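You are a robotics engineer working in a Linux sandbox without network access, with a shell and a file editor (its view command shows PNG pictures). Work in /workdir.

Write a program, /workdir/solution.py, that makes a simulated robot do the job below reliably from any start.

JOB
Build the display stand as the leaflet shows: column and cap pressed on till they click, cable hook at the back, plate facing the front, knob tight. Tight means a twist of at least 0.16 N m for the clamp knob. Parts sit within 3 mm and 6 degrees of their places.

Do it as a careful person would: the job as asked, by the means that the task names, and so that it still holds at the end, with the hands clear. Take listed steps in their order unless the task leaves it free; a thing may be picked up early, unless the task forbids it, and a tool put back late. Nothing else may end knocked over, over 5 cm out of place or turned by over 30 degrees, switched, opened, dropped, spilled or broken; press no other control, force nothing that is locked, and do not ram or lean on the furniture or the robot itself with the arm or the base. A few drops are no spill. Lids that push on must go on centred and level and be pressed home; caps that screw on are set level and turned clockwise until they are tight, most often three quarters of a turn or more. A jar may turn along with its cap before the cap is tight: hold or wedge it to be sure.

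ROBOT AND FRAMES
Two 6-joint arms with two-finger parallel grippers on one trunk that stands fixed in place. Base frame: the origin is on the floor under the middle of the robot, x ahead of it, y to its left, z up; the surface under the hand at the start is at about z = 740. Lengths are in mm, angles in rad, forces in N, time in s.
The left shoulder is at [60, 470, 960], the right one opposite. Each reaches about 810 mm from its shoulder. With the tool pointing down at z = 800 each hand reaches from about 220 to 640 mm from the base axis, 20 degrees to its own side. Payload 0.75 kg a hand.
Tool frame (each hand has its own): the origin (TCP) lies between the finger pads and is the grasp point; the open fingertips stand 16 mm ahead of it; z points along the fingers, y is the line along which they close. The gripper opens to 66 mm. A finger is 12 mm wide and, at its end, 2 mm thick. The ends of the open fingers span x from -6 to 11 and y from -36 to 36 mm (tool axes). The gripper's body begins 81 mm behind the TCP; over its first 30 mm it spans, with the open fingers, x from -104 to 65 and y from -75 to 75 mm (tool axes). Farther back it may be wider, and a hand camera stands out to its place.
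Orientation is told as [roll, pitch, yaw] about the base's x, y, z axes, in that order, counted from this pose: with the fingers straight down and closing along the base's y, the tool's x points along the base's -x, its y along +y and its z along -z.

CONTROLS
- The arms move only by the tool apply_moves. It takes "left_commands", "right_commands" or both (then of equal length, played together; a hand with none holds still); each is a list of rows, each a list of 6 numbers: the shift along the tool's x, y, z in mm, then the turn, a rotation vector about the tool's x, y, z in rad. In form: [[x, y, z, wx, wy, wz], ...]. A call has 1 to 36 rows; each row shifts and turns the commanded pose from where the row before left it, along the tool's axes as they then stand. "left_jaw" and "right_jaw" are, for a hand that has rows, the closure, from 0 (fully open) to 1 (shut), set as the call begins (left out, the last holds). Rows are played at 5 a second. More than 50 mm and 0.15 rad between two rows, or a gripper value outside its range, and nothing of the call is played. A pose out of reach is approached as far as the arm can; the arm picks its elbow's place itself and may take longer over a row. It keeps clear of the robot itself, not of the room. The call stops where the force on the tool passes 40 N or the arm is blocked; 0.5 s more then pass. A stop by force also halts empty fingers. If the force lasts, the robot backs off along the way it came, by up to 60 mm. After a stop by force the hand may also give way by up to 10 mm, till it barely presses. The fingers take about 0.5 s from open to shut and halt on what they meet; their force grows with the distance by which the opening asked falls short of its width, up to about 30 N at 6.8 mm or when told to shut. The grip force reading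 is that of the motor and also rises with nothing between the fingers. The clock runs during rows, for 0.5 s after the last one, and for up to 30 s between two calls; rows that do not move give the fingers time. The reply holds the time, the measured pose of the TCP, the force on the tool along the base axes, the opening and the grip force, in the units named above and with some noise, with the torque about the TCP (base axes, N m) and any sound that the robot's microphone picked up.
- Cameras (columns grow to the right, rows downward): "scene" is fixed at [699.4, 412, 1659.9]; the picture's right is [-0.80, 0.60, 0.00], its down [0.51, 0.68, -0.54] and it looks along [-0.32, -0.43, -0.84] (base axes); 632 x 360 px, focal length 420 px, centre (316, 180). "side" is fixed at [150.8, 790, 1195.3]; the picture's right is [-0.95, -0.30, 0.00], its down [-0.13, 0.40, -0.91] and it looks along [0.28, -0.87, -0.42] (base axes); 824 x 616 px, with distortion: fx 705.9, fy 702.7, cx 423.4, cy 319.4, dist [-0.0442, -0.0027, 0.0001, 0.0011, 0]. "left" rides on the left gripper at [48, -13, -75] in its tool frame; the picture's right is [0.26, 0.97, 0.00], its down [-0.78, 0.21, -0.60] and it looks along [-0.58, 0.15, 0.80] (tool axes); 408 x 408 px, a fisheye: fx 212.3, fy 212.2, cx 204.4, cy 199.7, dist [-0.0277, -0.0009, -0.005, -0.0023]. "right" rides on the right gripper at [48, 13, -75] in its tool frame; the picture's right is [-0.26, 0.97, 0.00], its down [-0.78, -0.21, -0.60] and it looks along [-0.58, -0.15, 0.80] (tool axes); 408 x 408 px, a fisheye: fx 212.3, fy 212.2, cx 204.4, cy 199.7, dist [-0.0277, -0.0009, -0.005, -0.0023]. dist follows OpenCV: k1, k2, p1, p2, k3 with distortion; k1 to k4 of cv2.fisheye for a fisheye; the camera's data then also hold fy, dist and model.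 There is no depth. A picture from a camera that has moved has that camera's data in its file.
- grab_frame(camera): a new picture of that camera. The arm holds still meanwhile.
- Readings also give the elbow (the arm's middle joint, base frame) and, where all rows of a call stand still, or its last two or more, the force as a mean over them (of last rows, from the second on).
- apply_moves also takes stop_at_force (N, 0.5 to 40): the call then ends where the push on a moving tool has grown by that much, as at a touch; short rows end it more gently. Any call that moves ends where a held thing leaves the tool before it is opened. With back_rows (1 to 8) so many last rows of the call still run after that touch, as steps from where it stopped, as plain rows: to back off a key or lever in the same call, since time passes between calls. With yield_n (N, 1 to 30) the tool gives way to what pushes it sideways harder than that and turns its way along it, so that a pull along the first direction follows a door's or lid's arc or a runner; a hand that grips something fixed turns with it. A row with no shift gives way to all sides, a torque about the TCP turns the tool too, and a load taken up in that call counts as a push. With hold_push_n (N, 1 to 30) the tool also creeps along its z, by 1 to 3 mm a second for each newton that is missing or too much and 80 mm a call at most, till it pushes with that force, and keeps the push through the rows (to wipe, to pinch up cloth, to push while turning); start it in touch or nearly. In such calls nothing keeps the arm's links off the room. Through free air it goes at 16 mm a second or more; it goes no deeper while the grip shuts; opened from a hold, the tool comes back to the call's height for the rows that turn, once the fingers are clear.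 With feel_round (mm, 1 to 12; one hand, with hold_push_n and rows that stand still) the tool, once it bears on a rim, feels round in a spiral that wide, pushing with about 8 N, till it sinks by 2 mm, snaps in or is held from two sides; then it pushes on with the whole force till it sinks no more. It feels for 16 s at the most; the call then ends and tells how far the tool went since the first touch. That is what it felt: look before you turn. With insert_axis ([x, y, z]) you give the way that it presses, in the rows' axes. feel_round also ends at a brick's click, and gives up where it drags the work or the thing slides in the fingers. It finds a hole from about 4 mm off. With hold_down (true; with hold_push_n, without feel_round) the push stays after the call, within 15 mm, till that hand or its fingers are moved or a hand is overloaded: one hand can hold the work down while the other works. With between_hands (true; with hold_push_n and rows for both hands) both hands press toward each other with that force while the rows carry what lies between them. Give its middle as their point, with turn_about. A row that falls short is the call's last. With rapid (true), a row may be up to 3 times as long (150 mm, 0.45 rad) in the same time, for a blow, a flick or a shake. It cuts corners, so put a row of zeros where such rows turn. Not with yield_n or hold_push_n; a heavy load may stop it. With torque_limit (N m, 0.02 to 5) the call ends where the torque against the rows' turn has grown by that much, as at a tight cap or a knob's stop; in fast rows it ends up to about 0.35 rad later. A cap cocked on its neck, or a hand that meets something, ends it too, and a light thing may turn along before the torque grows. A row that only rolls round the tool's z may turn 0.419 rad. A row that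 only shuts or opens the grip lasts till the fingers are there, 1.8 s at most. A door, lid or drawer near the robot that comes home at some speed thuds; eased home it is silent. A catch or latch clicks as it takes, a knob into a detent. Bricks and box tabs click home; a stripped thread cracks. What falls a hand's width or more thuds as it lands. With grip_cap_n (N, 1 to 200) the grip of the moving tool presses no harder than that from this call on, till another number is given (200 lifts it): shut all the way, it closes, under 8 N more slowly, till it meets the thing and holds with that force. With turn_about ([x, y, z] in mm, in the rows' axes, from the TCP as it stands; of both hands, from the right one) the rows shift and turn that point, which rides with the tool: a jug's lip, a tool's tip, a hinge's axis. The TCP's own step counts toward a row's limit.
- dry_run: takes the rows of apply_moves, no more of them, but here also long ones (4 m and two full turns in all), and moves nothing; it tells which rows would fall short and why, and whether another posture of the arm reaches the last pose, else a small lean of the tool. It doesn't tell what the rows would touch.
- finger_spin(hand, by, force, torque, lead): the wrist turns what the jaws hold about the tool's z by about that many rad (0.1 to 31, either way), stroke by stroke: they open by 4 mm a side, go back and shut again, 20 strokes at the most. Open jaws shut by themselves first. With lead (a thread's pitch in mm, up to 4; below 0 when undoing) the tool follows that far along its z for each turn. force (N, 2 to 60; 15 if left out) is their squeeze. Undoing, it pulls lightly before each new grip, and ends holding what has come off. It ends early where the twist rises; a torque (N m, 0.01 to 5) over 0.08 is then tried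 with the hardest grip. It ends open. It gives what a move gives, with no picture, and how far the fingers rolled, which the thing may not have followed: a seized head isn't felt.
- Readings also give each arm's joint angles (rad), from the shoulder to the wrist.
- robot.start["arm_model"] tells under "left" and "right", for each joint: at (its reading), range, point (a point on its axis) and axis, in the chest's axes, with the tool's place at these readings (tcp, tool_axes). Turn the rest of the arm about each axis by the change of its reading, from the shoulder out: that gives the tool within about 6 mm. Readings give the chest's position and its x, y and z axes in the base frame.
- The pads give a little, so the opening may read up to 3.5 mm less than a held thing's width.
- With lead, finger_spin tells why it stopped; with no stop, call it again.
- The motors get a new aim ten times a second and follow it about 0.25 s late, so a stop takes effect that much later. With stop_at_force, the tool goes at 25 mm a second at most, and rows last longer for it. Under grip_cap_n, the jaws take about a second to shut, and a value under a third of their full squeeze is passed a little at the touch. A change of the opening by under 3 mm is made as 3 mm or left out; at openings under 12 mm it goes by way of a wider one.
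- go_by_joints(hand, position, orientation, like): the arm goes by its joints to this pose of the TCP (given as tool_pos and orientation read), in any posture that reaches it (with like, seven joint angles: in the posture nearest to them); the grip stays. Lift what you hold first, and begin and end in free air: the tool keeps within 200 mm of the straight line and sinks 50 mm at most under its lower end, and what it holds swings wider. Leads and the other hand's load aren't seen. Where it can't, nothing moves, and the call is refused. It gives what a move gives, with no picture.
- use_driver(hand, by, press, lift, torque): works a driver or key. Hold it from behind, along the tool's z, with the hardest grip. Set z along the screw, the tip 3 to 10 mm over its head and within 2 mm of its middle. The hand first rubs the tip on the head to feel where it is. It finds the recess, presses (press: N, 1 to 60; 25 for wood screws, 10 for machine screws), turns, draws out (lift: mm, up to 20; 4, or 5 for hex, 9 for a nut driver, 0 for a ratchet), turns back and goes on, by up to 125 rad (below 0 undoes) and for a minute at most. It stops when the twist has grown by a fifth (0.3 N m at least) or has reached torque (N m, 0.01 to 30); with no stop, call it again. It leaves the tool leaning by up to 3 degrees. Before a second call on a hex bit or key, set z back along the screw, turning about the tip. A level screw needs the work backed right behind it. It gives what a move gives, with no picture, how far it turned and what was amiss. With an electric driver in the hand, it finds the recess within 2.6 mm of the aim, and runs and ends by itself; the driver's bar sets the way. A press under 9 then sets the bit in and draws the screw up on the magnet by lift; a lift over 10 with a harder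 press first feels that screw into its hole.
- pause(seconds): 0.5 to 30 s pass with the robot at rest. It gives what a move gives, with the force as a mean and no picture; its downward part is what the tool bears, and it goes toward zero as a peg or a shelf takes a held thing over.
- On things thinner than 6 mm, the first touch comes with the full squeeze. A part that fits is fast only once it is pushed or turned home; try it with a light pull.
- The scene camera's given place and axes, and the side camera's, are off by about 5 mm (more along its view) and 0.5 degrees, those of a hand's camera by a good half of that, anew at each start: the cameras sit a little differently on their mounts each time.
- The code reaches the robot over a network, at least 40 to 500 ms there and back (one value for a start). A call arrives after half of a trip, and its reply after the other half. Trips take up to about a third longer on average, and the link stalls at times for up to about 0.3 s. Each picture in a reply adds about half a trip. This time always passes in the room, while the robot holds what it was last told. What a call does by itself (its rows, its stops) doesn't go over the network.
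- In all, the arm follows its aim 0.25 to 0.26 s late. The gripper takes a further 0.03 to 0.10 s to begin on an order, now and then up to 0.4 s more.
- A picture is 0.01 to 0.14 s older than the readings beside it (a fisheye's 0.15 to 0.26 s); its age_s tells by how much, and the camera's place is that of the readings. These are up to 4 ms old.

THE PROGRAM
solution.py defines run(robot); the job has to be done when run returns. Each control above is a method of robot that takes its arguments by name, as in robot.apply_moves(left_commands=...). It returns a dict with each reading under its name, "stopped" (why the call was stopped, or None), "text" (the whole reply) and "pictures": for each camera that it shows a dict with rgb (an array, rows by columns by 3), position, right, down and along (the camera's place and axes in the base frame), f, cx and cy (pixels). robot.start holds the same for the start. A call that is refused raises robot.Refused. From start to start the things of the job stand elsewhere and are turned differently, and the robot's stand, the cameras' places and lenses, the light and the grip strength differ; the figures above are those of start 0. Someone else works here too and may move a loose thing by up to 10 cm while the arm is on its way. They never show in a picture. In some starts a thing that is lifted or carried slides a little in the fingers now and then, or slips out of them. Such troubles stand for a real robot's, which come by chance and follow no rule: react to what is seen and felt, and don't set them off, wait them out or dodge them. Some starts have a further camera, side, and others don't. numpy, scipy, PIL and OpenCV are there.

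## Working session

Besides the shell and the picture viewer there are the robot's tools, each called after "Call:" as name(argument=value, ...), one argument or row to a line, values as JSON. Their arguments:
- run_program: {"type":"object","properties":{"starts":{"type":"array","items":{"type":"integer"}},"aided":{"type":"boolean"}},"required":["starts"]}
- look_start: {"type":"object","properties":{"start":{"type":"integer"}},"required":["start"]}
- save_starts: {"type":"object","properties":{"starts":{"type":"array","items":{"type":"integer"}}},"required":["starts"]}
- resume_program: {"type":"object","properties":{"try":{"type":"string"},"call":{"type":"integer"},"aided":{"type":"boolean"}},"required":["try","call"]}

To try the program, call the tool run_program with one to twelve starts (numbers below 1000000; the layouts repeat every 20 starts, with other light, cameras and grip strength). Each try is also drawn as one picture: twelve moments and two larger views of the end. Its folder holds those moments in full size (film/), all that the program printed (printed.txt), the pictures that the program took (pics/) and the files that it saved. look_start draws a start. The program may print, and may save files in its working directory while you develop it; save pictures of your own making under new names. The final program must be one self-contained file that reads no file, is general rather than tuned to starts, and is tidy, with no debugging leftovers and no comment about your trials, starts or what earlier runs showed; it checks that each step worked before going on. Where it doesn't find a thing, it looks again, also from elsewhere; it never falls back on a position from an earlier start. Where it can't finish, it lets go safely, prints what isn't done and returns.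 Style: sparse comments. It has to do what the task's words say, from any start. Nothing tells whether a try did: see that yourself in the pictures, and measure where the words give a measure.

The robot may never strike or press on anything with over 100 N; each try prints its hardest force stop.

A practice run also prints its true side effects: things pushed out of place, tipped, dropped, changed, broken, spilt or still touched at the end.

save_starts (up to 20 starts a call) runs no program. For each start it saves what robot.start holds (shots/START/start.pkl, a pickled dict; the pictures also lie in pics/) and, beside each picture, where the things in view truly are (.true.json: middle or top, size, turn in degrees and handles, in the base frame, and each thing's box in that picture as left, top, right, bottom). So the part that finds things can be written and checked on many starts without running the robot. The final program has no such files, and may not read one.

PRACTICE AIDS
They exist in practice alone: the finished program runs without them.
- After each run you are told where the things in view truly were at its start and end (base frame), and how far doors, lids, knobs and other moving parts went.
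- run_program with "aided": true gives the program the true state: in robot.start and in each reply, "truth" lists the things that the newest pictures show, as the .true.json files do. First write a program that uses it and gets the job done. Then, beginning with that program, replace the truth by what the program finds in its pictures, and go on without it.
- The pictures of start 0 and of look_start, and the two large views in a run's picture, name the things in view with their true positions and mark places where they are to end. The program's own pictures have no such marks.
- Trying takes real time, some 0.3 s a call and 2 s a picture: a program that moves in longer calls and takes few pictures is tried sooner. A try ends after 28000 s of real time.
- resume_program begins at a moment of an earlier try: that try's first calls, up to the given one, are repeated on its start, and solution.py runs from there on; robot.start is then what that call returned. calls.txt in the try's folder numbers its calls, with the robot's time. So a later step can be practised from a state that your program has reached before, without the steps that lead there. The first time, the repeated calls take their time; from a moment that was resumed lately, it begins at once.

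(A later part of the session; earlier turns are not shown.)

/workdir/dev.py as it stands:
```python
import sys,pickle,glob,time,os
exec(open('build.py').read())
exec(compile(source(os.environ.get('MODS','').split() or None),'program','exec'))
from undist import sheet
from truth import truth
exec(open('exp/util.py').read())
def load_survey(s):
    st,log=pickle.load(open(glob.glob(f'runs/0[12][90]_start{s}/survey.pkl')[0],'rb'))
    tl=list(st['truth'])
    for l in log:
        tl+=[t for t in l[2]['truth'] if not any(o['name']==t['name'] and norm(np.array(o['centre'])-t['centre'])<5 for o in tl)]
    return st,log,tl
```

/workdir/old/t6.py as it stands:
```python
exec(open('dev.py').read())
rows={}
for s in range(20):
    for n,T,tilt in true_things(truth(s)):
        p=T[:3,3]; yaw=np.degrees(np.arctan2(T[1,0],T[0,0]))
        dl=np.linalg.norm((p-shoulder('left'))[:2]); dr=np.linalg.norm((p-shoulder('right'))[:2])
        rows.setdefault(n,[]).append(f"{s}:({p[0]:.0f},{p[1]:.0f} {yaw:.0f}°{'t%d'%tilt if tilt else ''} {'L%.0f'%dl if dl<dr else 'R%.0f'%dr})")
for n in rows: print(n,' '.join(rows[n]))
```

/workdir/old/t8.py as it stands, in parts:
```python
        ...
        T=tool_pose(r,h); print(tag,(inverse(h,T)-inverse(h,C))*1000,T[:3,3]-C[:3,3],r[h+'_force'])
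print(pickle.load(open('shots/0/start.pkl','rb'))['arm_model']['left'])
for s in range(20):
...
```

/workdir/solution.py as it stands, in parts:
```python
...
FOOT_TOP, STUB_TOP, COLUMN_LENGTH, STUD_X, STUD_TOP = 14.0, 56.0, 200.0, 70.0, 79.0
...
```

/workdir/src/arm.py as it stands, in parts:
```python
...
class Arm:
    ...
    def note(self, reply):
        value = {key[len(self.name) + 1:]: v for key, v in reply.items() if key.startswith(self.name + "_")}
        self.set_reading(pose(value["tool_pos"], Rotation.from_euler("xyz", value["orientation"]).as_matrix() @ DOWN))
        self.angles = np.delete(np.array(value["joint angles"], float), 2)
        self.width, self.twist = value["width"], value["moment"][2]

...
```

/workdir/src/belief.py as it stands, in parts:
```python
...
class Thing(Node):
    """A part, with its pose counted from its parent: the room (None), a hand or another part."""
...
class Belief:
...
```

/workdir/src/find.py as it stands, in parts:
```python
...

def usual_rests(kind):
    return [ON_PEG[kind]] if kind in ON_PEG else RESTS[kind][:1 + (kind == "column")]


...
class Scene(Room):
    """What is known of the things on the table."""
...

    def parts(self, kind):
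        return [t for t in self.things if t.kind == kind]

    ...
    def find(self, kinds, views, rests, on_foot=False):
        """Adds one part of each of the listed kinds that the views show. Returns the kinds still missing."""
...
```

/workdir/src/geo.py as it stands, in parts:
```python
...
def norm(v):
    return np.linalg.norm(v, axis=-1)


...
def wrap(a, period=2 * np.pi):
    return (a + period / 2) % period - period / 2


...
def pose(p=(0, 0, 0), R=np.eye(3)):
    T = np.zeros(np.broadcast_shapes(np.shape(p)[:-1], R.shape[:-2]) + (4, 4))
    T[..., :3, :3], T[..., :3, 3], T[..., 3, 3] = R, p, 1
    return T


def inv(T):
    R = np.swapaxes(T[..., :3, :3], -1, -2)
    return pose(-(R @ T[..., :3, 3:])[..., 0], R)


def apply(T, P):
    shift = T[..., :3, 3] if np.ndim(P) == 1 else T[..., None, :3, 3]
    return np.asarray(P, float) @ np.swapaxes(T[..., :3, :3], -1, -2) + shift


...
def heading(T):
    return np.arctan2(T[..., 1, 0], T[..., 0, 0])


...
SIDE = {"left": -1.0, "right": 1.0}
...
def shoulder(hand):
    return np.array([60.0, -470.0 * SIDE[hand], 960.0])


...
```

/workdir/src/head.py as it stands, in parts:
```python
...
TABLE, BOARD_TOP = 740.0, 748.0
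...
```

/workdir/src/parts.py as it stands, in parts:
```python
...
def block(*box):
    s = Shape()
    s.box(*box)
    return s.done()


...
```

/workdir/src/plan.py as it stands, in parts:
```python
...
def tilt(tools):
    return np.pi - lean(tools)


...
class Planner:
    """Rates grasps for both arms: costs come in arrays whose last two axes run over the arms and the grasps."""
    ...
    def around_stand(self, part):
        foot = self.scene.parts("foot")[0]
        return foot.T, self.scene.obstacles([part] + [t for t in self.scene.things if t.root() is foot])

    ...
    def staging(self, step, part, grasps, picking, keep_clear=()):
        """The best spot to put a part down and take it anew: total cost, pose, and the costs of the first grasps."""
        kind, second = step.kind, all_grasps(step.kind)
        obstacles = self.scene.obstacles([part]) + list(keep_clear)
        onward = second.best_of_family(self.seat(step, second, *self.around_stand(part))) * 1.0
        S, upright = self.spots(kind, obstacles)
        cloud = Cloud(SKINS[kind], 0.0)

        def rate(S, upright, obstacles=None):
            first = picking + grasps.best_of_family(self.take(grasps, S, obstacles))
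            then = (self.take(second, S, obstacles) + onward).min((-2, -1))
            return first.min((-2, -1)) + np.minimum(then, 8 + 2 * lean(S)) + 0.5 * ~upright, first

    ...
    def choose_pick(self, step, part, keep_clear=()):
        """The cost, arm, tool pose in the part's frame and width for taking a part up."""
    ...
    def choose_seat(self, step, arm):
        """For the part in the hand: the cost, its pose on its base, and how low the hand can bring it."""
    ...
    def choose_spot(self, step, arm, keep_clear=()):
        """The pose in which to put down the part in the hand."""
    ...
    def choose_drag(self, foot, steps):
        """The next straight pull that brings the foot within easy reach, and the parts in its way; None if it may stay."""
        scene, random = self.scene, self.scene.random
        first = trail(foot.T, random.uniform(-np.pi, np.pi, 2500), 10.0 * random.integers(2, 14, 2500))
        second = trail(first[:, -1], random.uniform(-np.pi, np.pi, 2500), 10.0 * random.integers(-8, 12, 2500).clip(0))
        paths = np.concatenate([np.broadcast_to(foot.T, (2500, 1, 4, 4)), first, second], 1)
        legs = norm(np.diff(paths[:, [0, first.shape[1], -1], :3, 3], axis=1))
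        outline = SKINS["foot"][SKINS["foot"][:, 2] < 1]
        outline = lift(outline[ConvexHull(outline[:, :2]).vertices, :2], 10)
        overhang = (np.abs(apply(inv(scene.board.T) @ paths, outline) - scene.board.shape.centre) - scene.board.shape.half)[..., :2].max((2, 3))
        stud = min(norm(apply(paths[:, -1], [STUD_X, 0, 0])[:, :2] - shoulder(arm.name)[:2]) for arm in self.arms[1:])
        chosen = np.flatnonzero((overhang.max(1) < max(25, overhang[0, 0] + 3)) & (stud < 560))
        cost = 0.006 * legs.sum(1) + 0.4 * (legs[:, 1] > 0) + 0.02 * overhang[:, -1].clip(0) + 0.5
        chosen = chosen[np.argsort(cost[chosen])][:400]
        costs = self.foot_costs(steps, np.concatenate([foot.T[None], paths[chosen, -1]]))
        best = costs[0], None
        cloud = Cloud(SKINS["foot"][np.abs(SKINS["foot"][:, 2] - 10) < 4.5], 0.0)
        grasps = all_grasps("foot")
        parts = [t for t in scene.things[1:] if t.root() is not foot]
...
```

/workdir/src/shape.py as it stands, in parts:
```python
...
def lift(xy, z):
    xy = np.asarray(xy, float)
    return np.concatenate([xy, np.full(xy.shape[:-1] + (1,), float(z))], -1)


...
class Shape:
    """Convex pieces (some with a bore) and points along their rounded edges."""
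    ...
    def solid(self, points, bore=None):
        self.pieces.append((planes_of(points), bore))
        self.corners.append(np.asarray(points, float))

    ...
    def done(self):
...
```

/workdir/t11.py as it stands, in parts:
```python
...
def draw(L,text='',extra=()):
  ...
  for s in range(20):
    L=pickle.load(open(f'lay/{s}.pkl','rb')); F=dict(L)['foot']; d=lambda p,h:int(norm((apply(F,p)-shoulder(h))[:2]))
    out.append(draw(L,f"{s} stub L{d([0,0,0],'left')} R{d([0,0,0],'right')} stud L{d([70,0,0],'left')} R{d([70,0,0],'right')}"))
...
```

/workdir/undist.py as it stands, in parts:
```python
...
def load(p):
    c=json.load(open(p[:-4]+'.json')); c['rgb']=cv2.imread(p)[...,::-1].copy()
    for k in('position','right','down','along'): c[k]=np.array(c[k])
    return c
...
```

```bash
cd /workdir; ls exp; cat exp/ck.py exp/aid.py exp/util.py; cat t6.py; cat truth.py show.py
```

```text
aid.py
base.py
ck.py
e1.py
e10.py
e11.py
e12.py
e13.py
e14.py
e15.py
e2.py
e3.py
e4.py
e5.py
e6.py
e7.py
e8.py
e9.py
j.py
plot.py
pmodels.py
util.py
import pickle,io,os
class Counter:
    def __init__(s,robot,n=0): s.__dict__.update(r=robot,n=n,start=robot.start,Refused=robot.Refused,truth=robot.start.get('truth'))
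    def __getattr__(s,k):
        f=getattr(s.r,k)
        def g(**o):
            r=f(**o); s.n+=1
            if 'truth' in r and r.get('pictures'): s.truth=r['truth']
            return r
        return g
def ck_save(job,name):
    robot=job.robot; ids={id(v):k for k,v in SHAPES.items()}
    class P(pickle.Pickler):
        def persistent_id(self,o):
            if isinstance(o,type) and globals().get(o.__name__) is o: return ('class',o.__name__)
            if o is robot: return ('robot',0)
            if id(o) in ids: return ('shape',ids[id(o)])
    with open(f'ck_{robot.n:04d}_{name}.pkl','wb') as f: P(f).dump(job)
def ck_load(robot,path):
    robot=Counter(robot,int(os.path.basename(path).split('_')[1]))
    class U(pickle.Unpickler):
        def persistent_load(self,p): return globals()[p[1]] if p[0]=='class' else robot if p[0]=='robot' else SHAPES[p[1]]
    return U(open(path,'rb')).load()
LOG=[]
def overlay(view,items,scale=2,gamma=0.7):
    im=cv2.resize((255*(view.rgb/255.)**gamma).astype(np.uint8),None,fx=scale,fy=scale,interpolation=cv2.INTER_CUBIC)
    for shape,X,others in items:
        p,t,m,w,c=view.edges(shape,X,others)
        if not len(p): continue
        uv,n,J=view.linearise(X,p,t,m); o,st=view.search(uv,n,1)
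        for q,a,b in zip(uv,o,st):
            cv2.circle(im,tuple(((q+0.5)*scale*16-8).astype(int)),12,(0,255,0) if abs(a)<0.8 and b>0.3 else (255,0,255),-1,cv2.LINE_AA,4)
    return im
def snap(view,things,tag):
    im=overlay(view,[(t.shape,inv(view.node.T)@t.where(),[(o.shape,o.where()) for o in things if o is not t]) for t in things])
    LOG.append(tag); cv2.imwrite(f'v{len(LOG):03d}_{tag}.jpg',im[...,::-1])
def fmt(T): return f'({T[0,3]:.1f},{T[1,3]:.1f},{T[2,3]:.1f} y{np.degrees(heading(T)):.1f} t{np.degrees(lean(T)):.1f})'
class Lab:
    def __init__(s,robot):
        s.robot=robot; s.b=Belief(); s.room=Room()
        s.L,s.R=[Arm(robot,s.b,h) for h in SIDE]; s.L.partner,s.R.partner=s.R,s.L
        s.t={}
        tl=list(robot.start['truth'])
        for n,T,tilt in true_things(tl):
            t=Thing(s.b,n,T,spread_of([.7,.7,.2],[.001,.001,.01]) if not tilt and n not in('plate','washer') else spread_of(2,.05))
            s.t[n if n not in s.t else n+'2']=t; s.room.things.append(t)
        bx=s.t['board'].T[0,3]; w=Shape(); w.solid([[bx+165+x,y,z] for y in(-600,600) for x,z in((0,740),(135,1010),(300,740),(300,1010))]); s.room.fixtures.append((w.done(),pose()))
        s.room.fixtures.append((block(-5,5,-5,5,0,60),s.t['board'].T@pose([*PLATE_PEG,0])))
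        s.room.fixtures.append((block(-5,5,-5,5,0,8),s.t['board'].T@pose([*WASHER_PEG,0])))
        print(list(s.t))
        for a in (s.L,s.R):
            v=View(robot.start['pictures'][a.name],a.mount,pose(),a.width); e=finger_edges(a.width)
            si=Sight(v,e,lambda:Guess(pose())); s.b.update([si],WIDE); print('mount',a.name,si.score,difference(a.given_mount,a.mount.T))
    def look(s,a,tag,spreads=FINE,only=None,show=True):
        v=a.picture(); v.screens=bodies(a.partner)
        T=s.room.things; S=[Sight(v,t.shape,t.place,[o for o in T if o is not t]) for t in (only or T)]
        good=s.b.absorb(S,spreads)
        if show: print(tag,' '.join(f"{x.place.__self__.kind}:{x.score:.2f}/{x.count:.0f}{'' if x in good else '!'}" for x in S if x.count>8))
        snap(v,T,tag); v.node.forget(); return v
    def survey(s):
        for a in (s.L,s.R):
            g=SIDE[a.name]
            for i,G in enumerate((aim([330,-150*g,1030],0,-0.2),aim([330,-300*g,1000],0,-0.3),aim([380,-120*g,1000],0.8*g,-0.2),aim([400,-130*g,930],0.5*g,0.3),aim([330,-280*g,950],-0.5*g,0.0))):
                s.room.travel(a,a.solve(G))
                if i==0:
                    v=a.picture(); si=[Sight(v,t.shape,t.place,[o for o in s.room.things if o is not t]) for t in (s.t['board'],s.t['foot'])]
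                    sv=s.b.save(); s.b.update(si,(16,14,12,10,8,6,4,3,2,1.5,1,1)); print('first',[x.score for x in si]); v.node.forget()
                s.look(a,'survey',WIDE if i<2 else FINE)
            print(a.name,'offsets',np.degrees(a.offsets.T),s.b.sigma(a.place()))
_call=Arm.call
CALLS=[0]
def call(self,control,**o):
    r=_call(self,control,**o); CALLS[0]+=1
    for l in r['text'].split('\n'):
        if not l.startswith(('t:','left_','right_','chest','stops so far')) and 'joints allow' not in l and l.strip(): print('   >>',control,l[:300])
    return r
Arm.call=call
import pickle,time
np.set_printoptions(suppress=True,linewidth=170,precision=2)
NAMES={'display stand foot':('foot',(55,0,28)),'column boot':('boot',(0,0,10)),'cable clip':('clip',(-14,0,7)),'height spacer':('spacer',(0,0,17.5)),'stand arm':('arm',(29.5,0,39.5)),'swivel washer':('washer',(0,0,2.5)),'mounting plate':('plate',(18,0,13)),'stand column':('column',(0,0,100)),'clamp knob':('knob',(0,0,8.5)),'column cap':('cap',(0,0,9)),'cream parts board':('board',(0,0,26))}
def true_things(tl):
    out=[]
    for t in tl:
        if t['name'] not in NAMES: continue
        n,c=NAMES[t['name']]; R=rz(np.radians(t['yaw']-90))
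        if n=='plate': R=R@ry(np.radians(3))
        T=pose(np.array(t['centre'])-R@c,R)
        if n not in('plate','washer') and not t['tilt']: T[2,3]=748 if n=='board' else t['foot_top_z'][0]
        out.append((n,T,t['tilt']))
    return out
import os; os.environ['OPENBLAS_NUM_THREADS']='1'
exec(open('dev.py').read()); cv2.setNumThreads(1)
def prep(s):
    st,log,tl=load_survey(s)
    class Rb: start=st
    b=Belief(); A={h:Arm(Rb,b,h) for h in SIDE}; sc=Scene(b)
    for h,a in A.items():
        v=View(st['pictures'][h],a.mount,pose(),a.width); b.update([Sight(v,finger_edges(a.width),lambda:Guess(pose()))],WIDE)
    V=[];ok=[]
    for i in (3,2,4,5,6,0,8,7,9,10,11,1):
        h,m,g=log[i]
        for a in A.values(): a.note(m)
        v=A[h].view(g['pictures'][h]); v.screens=bodies(A['left' if h=='right' else 'right']); ok.append(sc.anchor(v)); V.append(v)
    return sc,V,ok,true_things(tl)
if __name__=='__main__':
  for s in map(int,sys.argv[1:]):
    t0=time.time(); sc,V,ok,TT=prep(s)
    T=[T for n,T,_ in TT if n=='board'][0]
    print(s,''.join(str(int(o)) for o in ok),difference(T,sc.board.T)*spread_of(1,57.3),round(time.time()-t0,1),flush=True)
import json,glob,pickle
def truth(s):
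    out=[]
    for f in sorted(glob.glob(f'shots/{s}/pics/*.true.json')):
        for t in json.load(open(f))['things']:
            if not any(o['name']==t['name'] and o.get('centre')==t.get('centre') for o in out): out.append(t)
    return out
if __name__=='__main__':
    T={s:truth(s) for s in range(20)}
    names=sorted({t['name'] for s in T for t in T[s]})
    for n in names:
        print('==',n)
        L=[]
        for s in T:
            for t in T[s]:
                if t['name']==n:
                    if 'size' not in t: L.append(f'{s}:{t}'); continue
                    L.append(f"{s}:({t['centre'][0]:.0f},{t['centre'][1]:.0f},{t['centre'][2]:.0f} y{t['yaw']:.0f}"+(f" t{t['tilt']}" if t['tilt'] else '')+')')
        print(' '.join(L))
    for s in range(20):
        d=pickle.load(open(f'shots/{s}/start.pkl','rb'))
        print(s,[ (k,p['rgb'].shape[:2],round(p['f'])) for k,p in d['pictures'].items() if k!='right'])
import sys,glob,cv2,numpy as np
from undist import sheet
d=sorted(glob.glob(f'runs/{sys.argv[1]}*'))[0]; F=sorted(glob.glob(d+'/v*.jpg'))
if len(sys.argv)==2: print(' '.join(f.split('/')[-1][1:-4] for f in F)); sys.exit()
ims=[]
for a in sys.argv[2:]:
    f=[x for x in F if x.split('/')[-1].startswith('v%03d'%int(a))][0]; im=cv2.imread(f)[...,::-1].copy()
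    cv2.putText(im,f.split('/')[-1][1:-4],(5,20),0,0.6,(255,255,0),2); ims.append(im)
n=1 if len(ims)==1 else 2 if len(ims)<=4 else 3
if len(ims)>2: ims=[cv2.resize(i,None,fx=.8 if n==2 else .6,fy=.8 if n==2 else .6,interpolation=cv2.INTER_AREA) for i in ims]
sheet(ims,n,'pics/a.png')
```

```bash
cd /workdir && cat exp/j.py; cat exp/e14.py; cat exp/e15.py; cat t10.py
```

```text
def pr(*a): print(*a)
class J(Lab):
    def choose(s,a,part,seat,entry,depth):
        g=Grasps(part.kind,a); pc=pick_cost(s.room,a,g,part,part.where())
        G=seat@g.tool; tools=np.stack([raised(G,entry+15),raised(G,entry),raised(G,depth)],1)
        qc=pose_cost(s.room,a,tools,g.width+10,s.room.obstacles(a,[part],partner=False))
        tot=pc+g.best_of_family(qc); i=tot.argmin()
        pr('choose',part.kind,np.isfinite(pc).sum(),np.isfinite(qc).sum(),tot[i],'tilt',np.degrees(np.pi-lean(g.tool[i])),g.tool[i][:3,3])
        return g.tool[i],g.width[i]
    def pick(s,a,part,g,w,lift=45):
        s.room.travel(a,a.solve(backed(part.where()@g,50)),opening_for(w)); s.look(a,'pre',show=False)
        a.settle(backed(part.where()@g,30),1.2); s.look(a,'pre',show=False)
        G=part.where()@g; a.straight(backed(G,2)); pr('settle',a.settle(G,1),G[:3,3]-a.where()[:3,3])
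        a.grip(0); pr('grip',a.width,a.squeeze,a.force)
        part.hand_to(a,spread_of(1.2,0.03)); a.held=part
        s.b.update([Tie(lambda:part.guess()@g,pose(),[30,.4,30,.02,1,.02 if TURNS[part.kind]<24 else 1])],(1,1)); s.look(a,'held',only=[part]); pr(' in hand',difference(inv(g),part.T)*spread_of(1,57.3))
        a.straight(raised(a.where(),lift)); part.loosen(spread_of(.5,0.02)); s.look(a,'lifted',only=[part]); pr(' in hand',difference(inv(g),part.T)*spread_of(1,57.3),a.width)
    def hover(s,a,part,base,seat,height):
        n=TURNS[part.kind]; S=seat@pose(R=rz(np.arange(n)*2*np.pi/n)); q=a.solve(raised(base.where()@S,height+15)@inv(part.T)); k=strain(q).argmin(); seat=S[k]
        s.room.travel(a,q[k]); part.loosen(spread_of(.5,0.02))
        goal=lambda h: raised(base.where()@seat,h)@inv(part.T)
        for h in (height+10,height+4,height+3):
            s.look(a,'hover',only=None)
            e=a.settle(goal(h),0.6,part.T[:3,3]); pr('  err',e,difference(base.where()@seat,part.where())*spread_of(1,57.3),s.b.sigma(base.place().inverse()@part.place())*spread_of(1,57.3))
        return seat,goal
    def report(s,a,part,base,seat,tag):
        pr(tag,difference(base.where()@seat,part.where())*spread_of(1,57.3),a.force,a.width)
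    def release(s,a,part,w,parent,seat):
        a.relax(); a.grip(w+14); a.held=None; part.parent=parent; part.become(seat,spread_of(.4,0.01))

    def thread(s,a,p,base,seat,top,deep,lift=45):
        g,w=s.choose(a,p,base.where()@seat,top,max(top-deep,0)); s.pick(a,p,g,w,lift)
        seat,goal=s.hover(a,p,base,seat,top)
        for k in range(12):
            a.straight(goal(max(top-8,0)),3,learn=False); s.report(a,p,base,seat,'peck')
            if (inv(base.where()@seat)@p.where())[2,3]<top-4: break
            a.straight(goal(top+3),learn=False); p.loosen(spread_of(.3,0.01)); s.look(a,'again',show=False); a.settle(goal(top+3),0.5,p.T[:3,3]); s.report(a,p,base,seat,'aimed')
        else:
            raise Trouble('failed')
        a.straight(goal(max(top-deep,0)),learn=False); s.report(a,p,base,seat,'down')
        return w,seat,goal
    def presstop(s,a,T,tag):
        G=min((T@aim([0,0,0],k*np.pi/2,0.4)@pose([-7,0,-16]) for k in range(4)),key=lambda G:strain(a.solve(G)))
        s.room.travel(a,a.solve(raised(G,25)),0); a.settle(raised(G,5),0.8); a.straight(G,learn=False); tip=np.array([7,0,16.])
        for f in (5,10,15,20,25,30,34,38):
            a.exert(G,[-UP*f]*3,tip); pr(tag,f,a.where()[:3,3]-G[:3,3],a.force)
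            if 'click' in a.reply['text'] or a.reply['stopped']: break
        a.relax(); a.straight(raised(G,30),learn=False)
def tr(s,*names):
    pr('   true',[(x['name'][-5:],x['centre'],x['yaw'],x['tilt']) for x in s.robot.truth or [] if any(n in x['name'] for n in names)])
def run(robot):
    s=ck_load(robot,'/workdir/runs/015_start0/ck_0473_knobon.pkl'); a=R=s.R; L=s.L; t=s.t; p=t['knob']; arm=t['arm']; foot=t['foot']; seat=pose([70,0,65.4])
    pl=t['plate']; pl.become(pose([70,0,39.2],ry(0.05)),spread_of(1,.03))
    def stroke(end,grip,**o):
        q=a.q; n=int(abs(end-q[5])/0.14)+1
        A=arm.where()@seat; h=(inv(A)@a.where())[2,3]
        out=[]
        for i,th in enumerate(np.linspace(q[5],end,n+1)[1:]):
            T=a.links(np.r_[q[:5],th])[1]
            G=aim(apply(A,[0,0,H[0]]),heading(T@pose(R=DOWN)),0)@pose([-off[0],-off[1],-10])
            out.append(G)
        return a.follow(a.chain(out),learn=False,**o)
    H=[12+7.9]; off=p.T[:3,3].copy()
    stroke(2.4,0,torque_limit=0.25); tr(s,'knob','plate')
    off=-a.flange.T[:3,3]; pr('off',off)
    for i in range(10):
        a.grip(40); pr(a.width); stroke(-2.4,40); H[0]-=0.95; a.settle(aim(apply(arm.where()@seat,[0,0,H[0]]),heading(a.where()@pose(R=DOWN)),0)@pose([-off[0],-off[1],-10]),0.8)
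        a.grip(0); w=a.width
        for end in (-1.2,0,1.2,2.4):
            st=stroke(end,0,torque_limit=0.25); pr(' ',i,end,a.angles[5],a.reply['right_moment'],a.force,w,a.width)
            if st: break
        v=a.picture(); v.node.forget(); tr(s,'knob','plate','foot')
        if st: break
        if i==4: ck_save(s,'almost')
    for k in range(6):
        stroke(a.q[5]+0.14,0); pr(' more',a.angles[5],a.reply['right_moment'],a.force,a.width); v=a.picture(); v.node.forget(); tr(s,'knob','plate','foot')
    a.relax(); a.grip(40); a.straight(raised(a.where(),60)); v=a.picture(); v.node.forget(); tr(s,'knob','plate','foot')
import pickle
def run(robot):
    b=Belief(); room=Room(); L,R=[Arm(robot,b,h) for h in SIDE]; L.partner,R.partner=R,L
    log=[]
    def shot(a):
        r=robot.grab_frame(camera=a.name); log.append((a.name,a.reply,r))
    def go(a,x,y,z,yaw,tilt):
        g=SIDE[a.name]; room.travel(a,inverse(a.name,aim([x,-y*g,z],yaw*g,tilt)))
    for a in (L,R): go(a,290,340,1020,0,0); shot(a)
    for a in (L,R):
        for v in ((360,110,1010,0.5,-0.2),(420,40,1010,0.7,0.15),(530,180,1010,0,0.2),(530,330,1010,-0.6,-0.2),(380,280,1010,0.9,-0.1)):
            go(a,*v); shot(a)
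    pickle.dump((robot.start,log),open('survey.pkl','wb'))
exec(open('t6.py').read().replace("if __name__=='__main__'","if 0"))
KINDS=['arm','plate','knob','clip','boot','cap','washer','spacer','spacer','column']
for s in map(int,sys.argv[1:]):
    sc,V,ok,TT=prep(s); V=[v for v,o in zip(V,ok) if o]
    for K in (['foot'],KINDS[:6],KINDS[6:]): assert not sc.find(K,V)
    pickle.dump([(t.kind,t.T) for t in sc.things],open(f'lay/{s%20}.pkl','wb'))
```

```bash
cd /workdir && python3 t11.py && ls start0/pics
```

```text
000_left.json
000_left.png
000_right.json
000_right.png
000_scene.json
000_scene.png
000_side.json
000_side.png
```

View /workdir/pics/a.png

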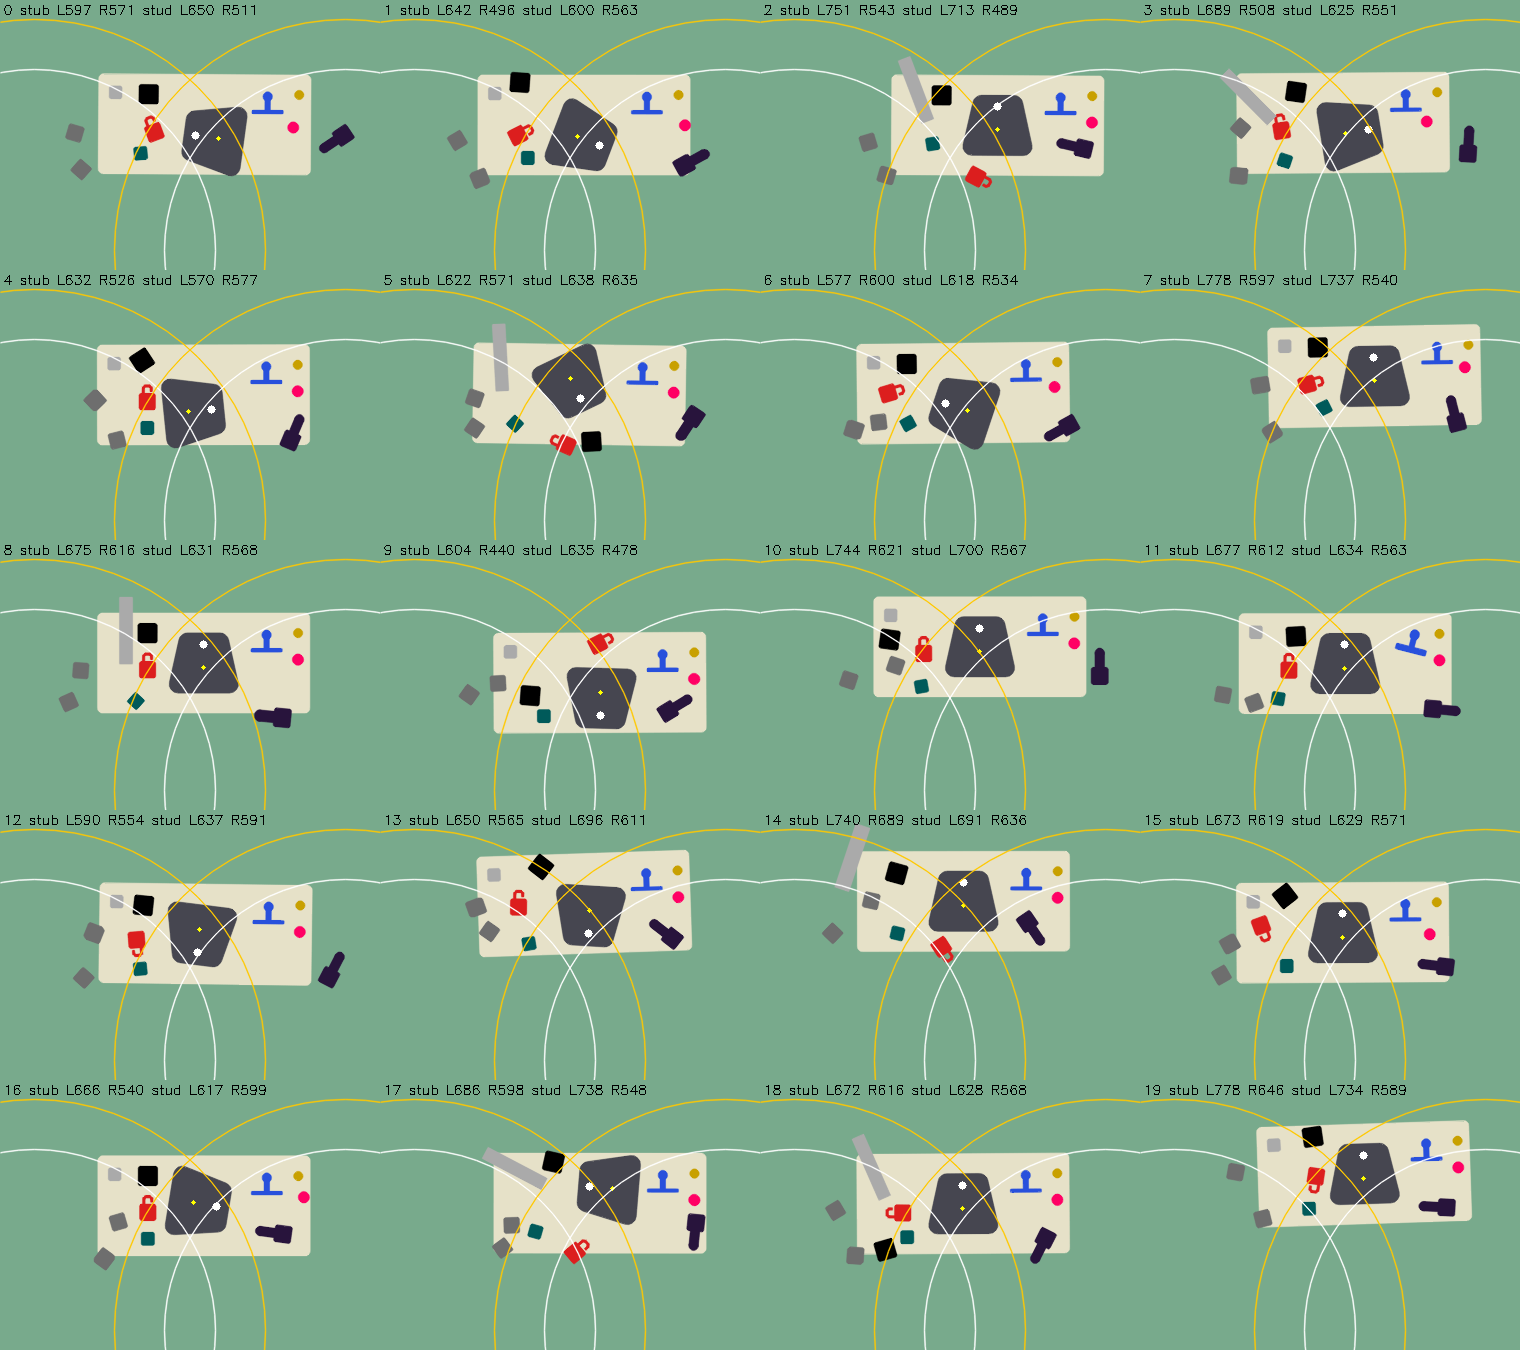

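View /workdir/start0/pics/000_side.png

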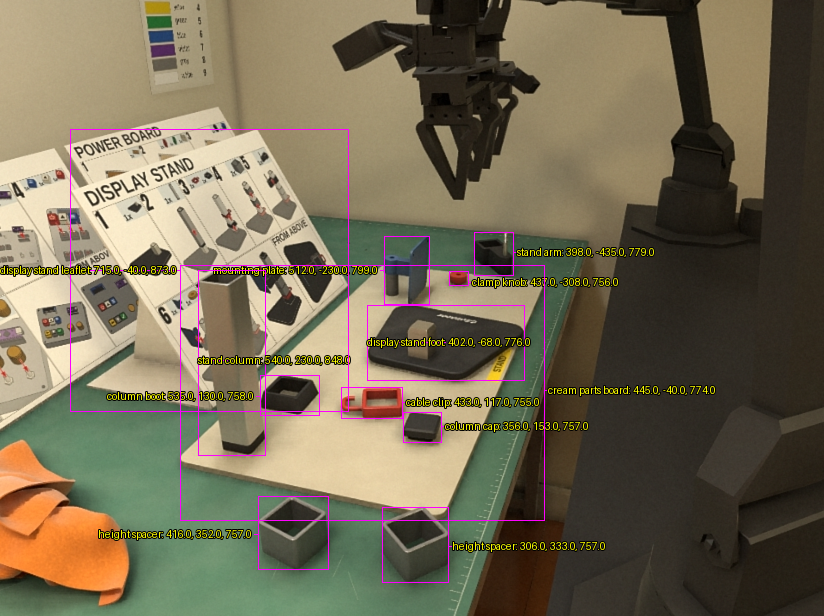

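```bash
cd /workdir && python3 - <<'E'
s=open('src/find.py').read()
s=s.replace('''    def parts(self, kind):
''','''    def furnish(self):
        """Adds what has to be kept clear of: the leaflets behind the board, the wall and the pegs under parts."""
        self.fixtures = [(wedge(-168, 285), self.board.T), (wedge(-330, 700), self.board.T),
                         (block(-700, 700, 570, 700, -10, 700), self.board.T)]
        for part in self.parts("plate") + self.parts("washer"):
            height = part.T[2, 3] - BOARD_TOP
            if height > 4:
                self.fixtures.append((block(-5, 5, -5, 5, 0, height + 21 * (height > 20)), pose(lift(part.T[:2, 3], BOARD_TOP))))

    def parts(self, kind):
''')
s=s.replace('''def usual_rests(kind):''','''def wedge(x, half_width):
    s = Shape()
    s.solid([[x - back, y, z] for y in (-half_width, half_width) for back, z in ((0, -8), (175, 262), (330, 262), (330, -8))])
    return s.done()


def usual_rests(kind):''')
open('src/find.py','w').write(s.rstrip()+'\n\n\n')
E
cat > t13.py <<'E'
import os; os.environ['OPENBLAS_NUM_THREADS']='1'
exec(open('t11.py').read().replace("if __name__=='__main__'","if 0"))
st=pickle.load(open('shots/0/start.pkl','rb'))
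def world(s):
    class Rb: start=st
    b=Belief(); A=[Arm(Rb,b,h) for h in SIDE]; sc=Scene(b); A[0].partner,A[1].partner=A[1],A[0]
    L=pickle.load(open(f'lay/{s}.pkl','rb')); sc.board.T=L[0][1]
    for k,T in L[1:]: sc.things.append(Thing(b,k,T,np.zeros(6)))
    sc.furnish()
    return sc,A,Planner(sc,A)
def grab(arm,part,tool,width): part.parent=arm; part.T=inv(tool); arm.held=part; arm.width=width-1.5
def sim(s):
    sc,A,P=world(s); foot=sc.parts('foot')[0]; out=f'{s}:'; t0=time.time(); extra=[]
    step_of=lambda k:next(x for x in STEPS if x.kind==k)
    def stage(step,arm,part,keep=()):
        S=P.choose_spot(step,arm,keep); part.parent=None; part.T=S; arm.held=None; extra.append((part.kind,S))
    for i in range(5):
        d=P.choose_drag(foot,STEPS); out+=f' [{P.note[0]:.1f}>{P.note[1]:.1f}]'
        if d is None: break
        arm,g,path,bl,full=d
        for p in bl:
            keep=[(foot.shape,T) for T in full[::3]]+[(foot.shape,full[-1])]
            c,a,tool,w=P.choose_pick(step_of(p.kind),p,keep); out+=f' move {p.kind} {c:.1f}'
            if not np.isfinite(c): break
            grab(a,p,tool,w); stage(step_of(p.kind),a,p,keep)
        m=path[-1][:3,3]-path[0][:3,3]
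        out+=f' drag {arm.name[0]} {norm(m):.0f} dir {np.degrees(wrap(np.arctan2(m[1],m[0])-heading(foot.T))):.0f} t{np.degrees(tilt(g)):.0f}'
        foot.T=path[-1]; extra.append(('foot',foot.T))
    out+=f' ({time.time()-t0:.0f}s)\n   '
    placed={'foot':foot}
    for step in STEPS:
        for k in range(4):
            part=[p for p in sc.parts(step.kind) if p.parent is None][0]
            c,a,tool,w=P.choose_pick(step,part)
            out+=f' {step.kind[:4]}:{a.name[0]}{c:.1f}t{np.degrees(tilt(part.T@tool)):.0f}'
            if not np.isfinite(c): break
            grab(a,part,tool,w)
            c2,seat,low=P.choose_seat(step,a); out+=f'/{c2:.1f}'
            if c2<c+0.3 and (np.isfinite(c2)):
                out+=f'l{low:.0f}'; break
            try: stage(step,a,part); out+='*'
            except Trouble as e: out+='NOROOM'; break
        part.parent=placed[step.base]; part.T=step.seat; a.held=None; placed[step.kind]=part
    print(out,f'({time.time()-t0:.0f}s)',flush=True)
    return draw(pickle.load(open(f'lay/{s}.pkl','rb')),str(s),extra)
if __name__=='__main__':
    for s in map(int,sys.argv[1:]): cv2.imwrite(f'pics/plan{s:02d}.png',sim(s))
E
timeout 550 python3 t13.py 0 2
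```

```text
Traceback (most recent call last):
  File "/workdir/t13.py", line 47, in <module>
    for s in map(int,sys.argv[1:]): cv2.imwrite(f'pics/plan{s:02d}.png',sim(s))
                                                                        ~~~^^^
  File "/workdir/t13.py", line 18, in sim
    d=P.choose_drag(foot,STEPS); out+=f' [{P.note[0]:.1f}>{P.note[1]:.1f}]'
  File "program", line 1661, in choose_drag
ValueError: operands could not be broadcast together with shapes (3,) (2500,) 
```

```bash
cd /workdir && python3 - <<'E'
s=open('src/plan.py').read()
s=s.replace("paths[:, [0, first.shape[1], -1], :3, 3]","paths[..., :3, 3][:, [0, first.shape[1], -1]]")
s=s.replace("stud = min(norm(apply(paths[:, -1], [STUD_X, 0, 0])[:, :2] - shoulder(arm.name)[:2]) for arm in self.arms[1:])","stud = norm((apply(paths[:, -1], [STUD_X, 0, 0]) - shoulder(\"right\"))[:, :2])")
s=s.replace("self.around_stand(part))) * 1.0","self.around_stand(part)))")
open('src/plan.py','w').write(s)
E
timeout 550 python3 t13.py 0 2
```

```text
0: [3.2>3.2] (20s)
    colu:l0.3t30/0.2l0 boot:l1.2t37/0.5l78 clip:r1.3t43/0.5l59 spac:l0.5t30/0.2l36 spac:l0.4t29/0.2l0 arm:r0.1t8/0.0l0 wash:r0.4t1/0.0l0 plat:r0.2t3/0.0l0 cap:l0.5t19/0.2l0 knob:r0.1t2/-0.2l0 (23s)
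2: [12.4>5.1] drag r 50 dir -87 t0 [4.3>4.3] (13s)
    colu:l0.9t37/0.4l0 boot:l1.4t52/0.6l60 clip:r1.6t14/1.1l95 spac:l0.9t52/0.5l18 spac:l0.9t51/0.4l0 arm:r0.2t8/0.0l0 wash:r0.5t3/0.0l0 plat:r0.2t3/0.0l0 cap:r0.3t14/0.0l0 knob:r0.2t2/-0.2l0 (16s)
```

```bash
cd /workdir && (timeout 570 python3 t13.py 1 3 4 5 6 7 8 9 10 > /tmp/a.txt 2>&1 & timeout 570 python3 t13.py 14 19 13 11 12 15 16 17 18 > /tmp/b.txt 2>&1; wait); cat /tmp/a.txt /tmp/b.txt
```

```text
1: [26.2>6.4] drag r 40 dir 115 t0 [5.2>5.2] (26s)
    colu:l0.2t30/0.1l0 boot:l1.2t38/0.4l78 clip:l3.1t2/inf* clip:r1.0t0/0.3l89 spac:l0.5t31/0.1l36 spac:l0.4t25/0.1l0 arm:r0.1t7/0.0l6 wash:r0.5t3/0.0l0 plat:r0.4t4/0.0l0 cap:l0.7t27/0.1l0 knob:r0.2t3/-0.2l0 (35s)
3: [5.9>5.6] drag r 50 dir 70 t0 [4.7>4.7] (13s)
    colu:l0.9t38/0.5l0 boot:l1.4t44/0.6l78 clip:l1.9t42/0.7l77 spac:l0.7t34/0.3l30 spac:l0.7t44/0.3l0 arm:r0.0t1/0.0l6 wash:r0.6t3/0.1l0 plat:r0.4t4/0.0l0 cap:r0.5t26/0.1l0 knob:r0.3t1/-0.0l0 (16s)
4: [24.4>5.3] drag r 50 dir 122 t0 [4.3>4.3] (14s)
    colu:l0.4t38/0.2l0 boot:l1.2t37/0.5l78 clip:l1.8t43/0.7l77 spac:l0.5t30/0.2l36 spac:l0.6t36/0.2l0 arm:r0.0t1/0.0l6 wash:r0.4t3/0.0l0 plat:r0.4t4/0.0l0 cap:l0.8t39/0.2l0 knob:r0.2t1/-0.1l0 (17s)
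5: [30.0>10.0] move boot 2.7 drag r 100 dir -164 t0 [6.0>6.0] (29s)
    colu:l2.8t2/3.1l0 boot:l0.6t38/0.4l78 clip:r1.3t8/0.7l89 spac:l0.4t30/0.1l36 spac:l0.4t30/0.1l0 arm:r0.2t7/0.0l6 wash:r0.6t5/0.0l0 plat:r0.4t4/0.0l0 cap:l0.8t28/0.1l0 knob:r0.2t2/-0.2l0 (38s)
6: [3.8>3.8] (7s)
    colu:l0.1t15/0.1l0 boot:l1.2t37/0.5l78 clip:l2.5t16/1.6l95 spac:l0.4t12/0.2l66 spac:l0.2t22/0.1l30 arm:r0.2t15/0.0l0 wash:r0.4t6/0.0l0 plat:r0.2t3/0.0l0 cap:l0.4t17/0.1l0 knob:r0.2t2/-0.2l0 (9s)
7: [14.8>7.8] drag r 70 dir -56 t8 [6.9>6.7] drag r 20 dir -23 t8 [5.6>5.6] (18s)
    colu:l0.5t45/0.2l0 boot:l1.3t44/0.5l78 clip:l3.3t2/inf* clip:r0.9t30/0.2l59 spac:l0.5t30/0.3l30 spac:l0.6t39/0.3l0 arm:r0.8t15/0.4l0 wash:r0.6t4/0.0l0 plat:r0.2t3/0.0l0 cap:r0.3t14/0.0l0 knob:r0.2t4/-0.2l0 (24s)
8: [27.1>5.5] drag r 60 dir -2 t15 [4.6>4.6] (13s)
    colu:l1.0t45/0.3l0 boot:l1.1t37/0.5l78 clip:l1.9t43/0.8l77 spac:l0.5t37/0.2l36 spac:l0.6t37/0.2l0 arm:r0.8t31/0.3l0 wash:r0.5t2/0.0l6 plat:r0.2t3/0.0l0 cap:r0.6t37/0.2l0 knob:r0.1t3/-0.2l0 (15s)
9: [2.7>2.7] (6s)
    colu:l0.1t23/0.1l0 boot:l1.2t37/0.4l78 clip:r1.5t8/0.8l95 spac:l0.4t22/0.2l66 spac:l0.2t22/0.1l30 arm:r0.1t0/0.0l6 wash:r0.5t2/0.0l12 plat:r0.4t3/0.2l0 cap:r0.3t9/0.0l0 knob:r0.1t8/-0.2l0 (10s)
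10: [35.2>7.7] drag r 70 dir -32 t15 [6.4>6.4] (12s)
    colu:l0.4t38/0.2l0 boot:l1.3t45/0.5l78 clip:l3.2t2/inf* clip:r0.9t38/0.3l59 spac:l0.7t45/0.3l30 spac:l0.6t45/0.3l0 arm:r0.7t15/0.3l0 wash:r0.6t3/0.0l0 plat:r0.2t11/0.0l0 cap:r0.6t31/0.1l0 knob:r0.2t1/-0.2l0 (17s)
14: [60.2>25.6] move plate 10.9 move arm 11.3 drag r 130 dir 60 t45 [42.8>16.6] drag r 80 dir 126 t0 [16.8>16.8] (50s)
    colu:l7.1t35/inf* colu:r3.3t75/4.3* colu:r0.0t0/0.0l0 boot:l3.4t22/inf* boot:r1.0t38/0.6l78 clip:r1.1t36/0.4l59 spac:l1.8t8/inf* spac:r0.2t22/0.2l66 spac:l1.6t7/inf* spac:r0.1t22/0.1l30 arm:r0.6t22/0.2l0 wash:r0.6t10/0.0l12 plat:linft150 cap:l2.1t3/inf* cap:r0.2t22/0.1l0 knob:r0.1t2/-0.2l0 (126s)
19: [35.3>11.0] drag r 70 dir -29 t22 [9.6>9.6] (8s)
    colu:l0.7t52/0.4l0 boot:linft177 clip:l4.8t14/inf* clip:r0.9t38/0.3l59 spac:l0.8t49/0.4l18 spac:l0.8t50/0.4l0 arm:r0.3t15/0.1l0 wash:r0.8t13/0.0l0 plat:r0.2t11/0.0l0 cap:r0.9t44/0.3l0 knob:r1.1t3/0.8l0 (12s)
13: [32.1>16.1] drag r 100 dir -96 t0 [14.5>14.5] drag r 20 dir 80 t0 [13.3>13.3] (9s)
    colu:l0.5t45/0.3l0 boot:linft179 clip:l3.3t2/inf* clip:r1.7t38/1.2l59 spac:l0.9t59/0.4l30 spac:l0.7t45/0.4l0 arm:r0.0t7/0.0l12 wash:r0.9t9/0.0l0 plat:r2.3t18/inf* plat:r0.4t37/0.0l0 cap:l1.1t46/0.3l0 knob:r2.3t1/2.1l0 (26s)
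11: [27.6>5.3] drag r 60 dir -2 t15 [4.4>4.4] (12s)
    colu:l0.3t30/0.1l0 boot:l1.1t37/0.5l78 clip:l2.1t43/0.9l77 spac:l0.6t37/0.2l36 spac:l0.5t37/0.2l0 arm:r0.2t7/0.1l0 wash:r0.2t4/0.0l6 plat:r0.2t8/0.0l0 cap:l0.8t39/0.2l0 knob:r0.1t3/-0.2l0 (15s)
12: [27.9>4.7] drag r 70 dir -149 t0 [3.5>3.5] (11s)
    colu:l0.1t15/0.1l0 boot:l1.6t15/1.0l113 clip:l1.8t47/0.6l77 spac:l0.4t20/0.2l66 spac:l0.1t17/0.1l30 arm:r0.1t1/0.0l6 wash:r0.5t1/0.0l0 plat:r0.4t4/0.0l0 cap:l0.3t10/0.0l0 knob:r0.2t2/-0.1l0 (14s)
15: [30.0>6.0] drag r 80 dir 3 t15 [4.5>4.5] (12s)
    colu:l0.3t30/0.1l0 boot:l1.1t37/0.5l78 clip:l2.0t37/0.7l59 spac:l0.6t38/0.2l36 spac:l0.5t29/0.2l0 arm:r0.2t8/0.1l0 wash:r0.3t3/0.0l6 plat:r0.2t3/0.0l0 cap:l0.8t35/0.2l0 knob:r0.1t5/-0.2l0 (15s)
16: [27.4>6.3] drag r 80 dir 118 t0 [5.3>5.3] (12s)
    colu:l0.3t30/0.1l0 boot:l1.1t37/0.4l78 clip:l3.3t3/inf* clip:r1.0t30/0.7l59 spac:l0.5t32/0.2l36 spac:l0.5t38/0.2l0 arm:r0.0t7/0.0l12 wash:r0.4t6/0.0l0 plat:r0.4t4/0.0l0 cap:r0.4t27/0.1l0 knob:r0.1t3/-0.1l0 (18s)
17: [10.7>4.7] drag r 50 dir -77 t8 [3.9>3.9] (12s)
    colu:l1.2t37/0.6l0 boot:l1.2t37/0.4l78 clip:r1.3t28/0.3l59 spac:l0.8t38/0.2l36 spac:l0.5t37/0.2l0 arm:r0.2t7/0.1l0 wash:r0.6t4/0.0l0 plat:r0.2t3/0.1l0 cap:r0.6t21/0.1l0 knob:r0.2t8/-0.2l0 (14s)
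18: [29.7>8.4] drag r 60 dir -14 t15 [7.3>7.3] (11s)
    colu:l2.6t14/1.8l0 boot:l1.3t38/0.4l78 clip:l3.4t1/inf* clip:l1.3t52/0.5l41 spac:l0.5t31/0.1l36 spac:l0.5t25/0.1l0 arm:r0.2t15/0.1l0 wash:r0.4t2/0.0l6 plat:r0.2t10/0.0l0 cap:l0.8t33/0.1l0 knob:r0.1t6/-0.2l0 (26s)
```

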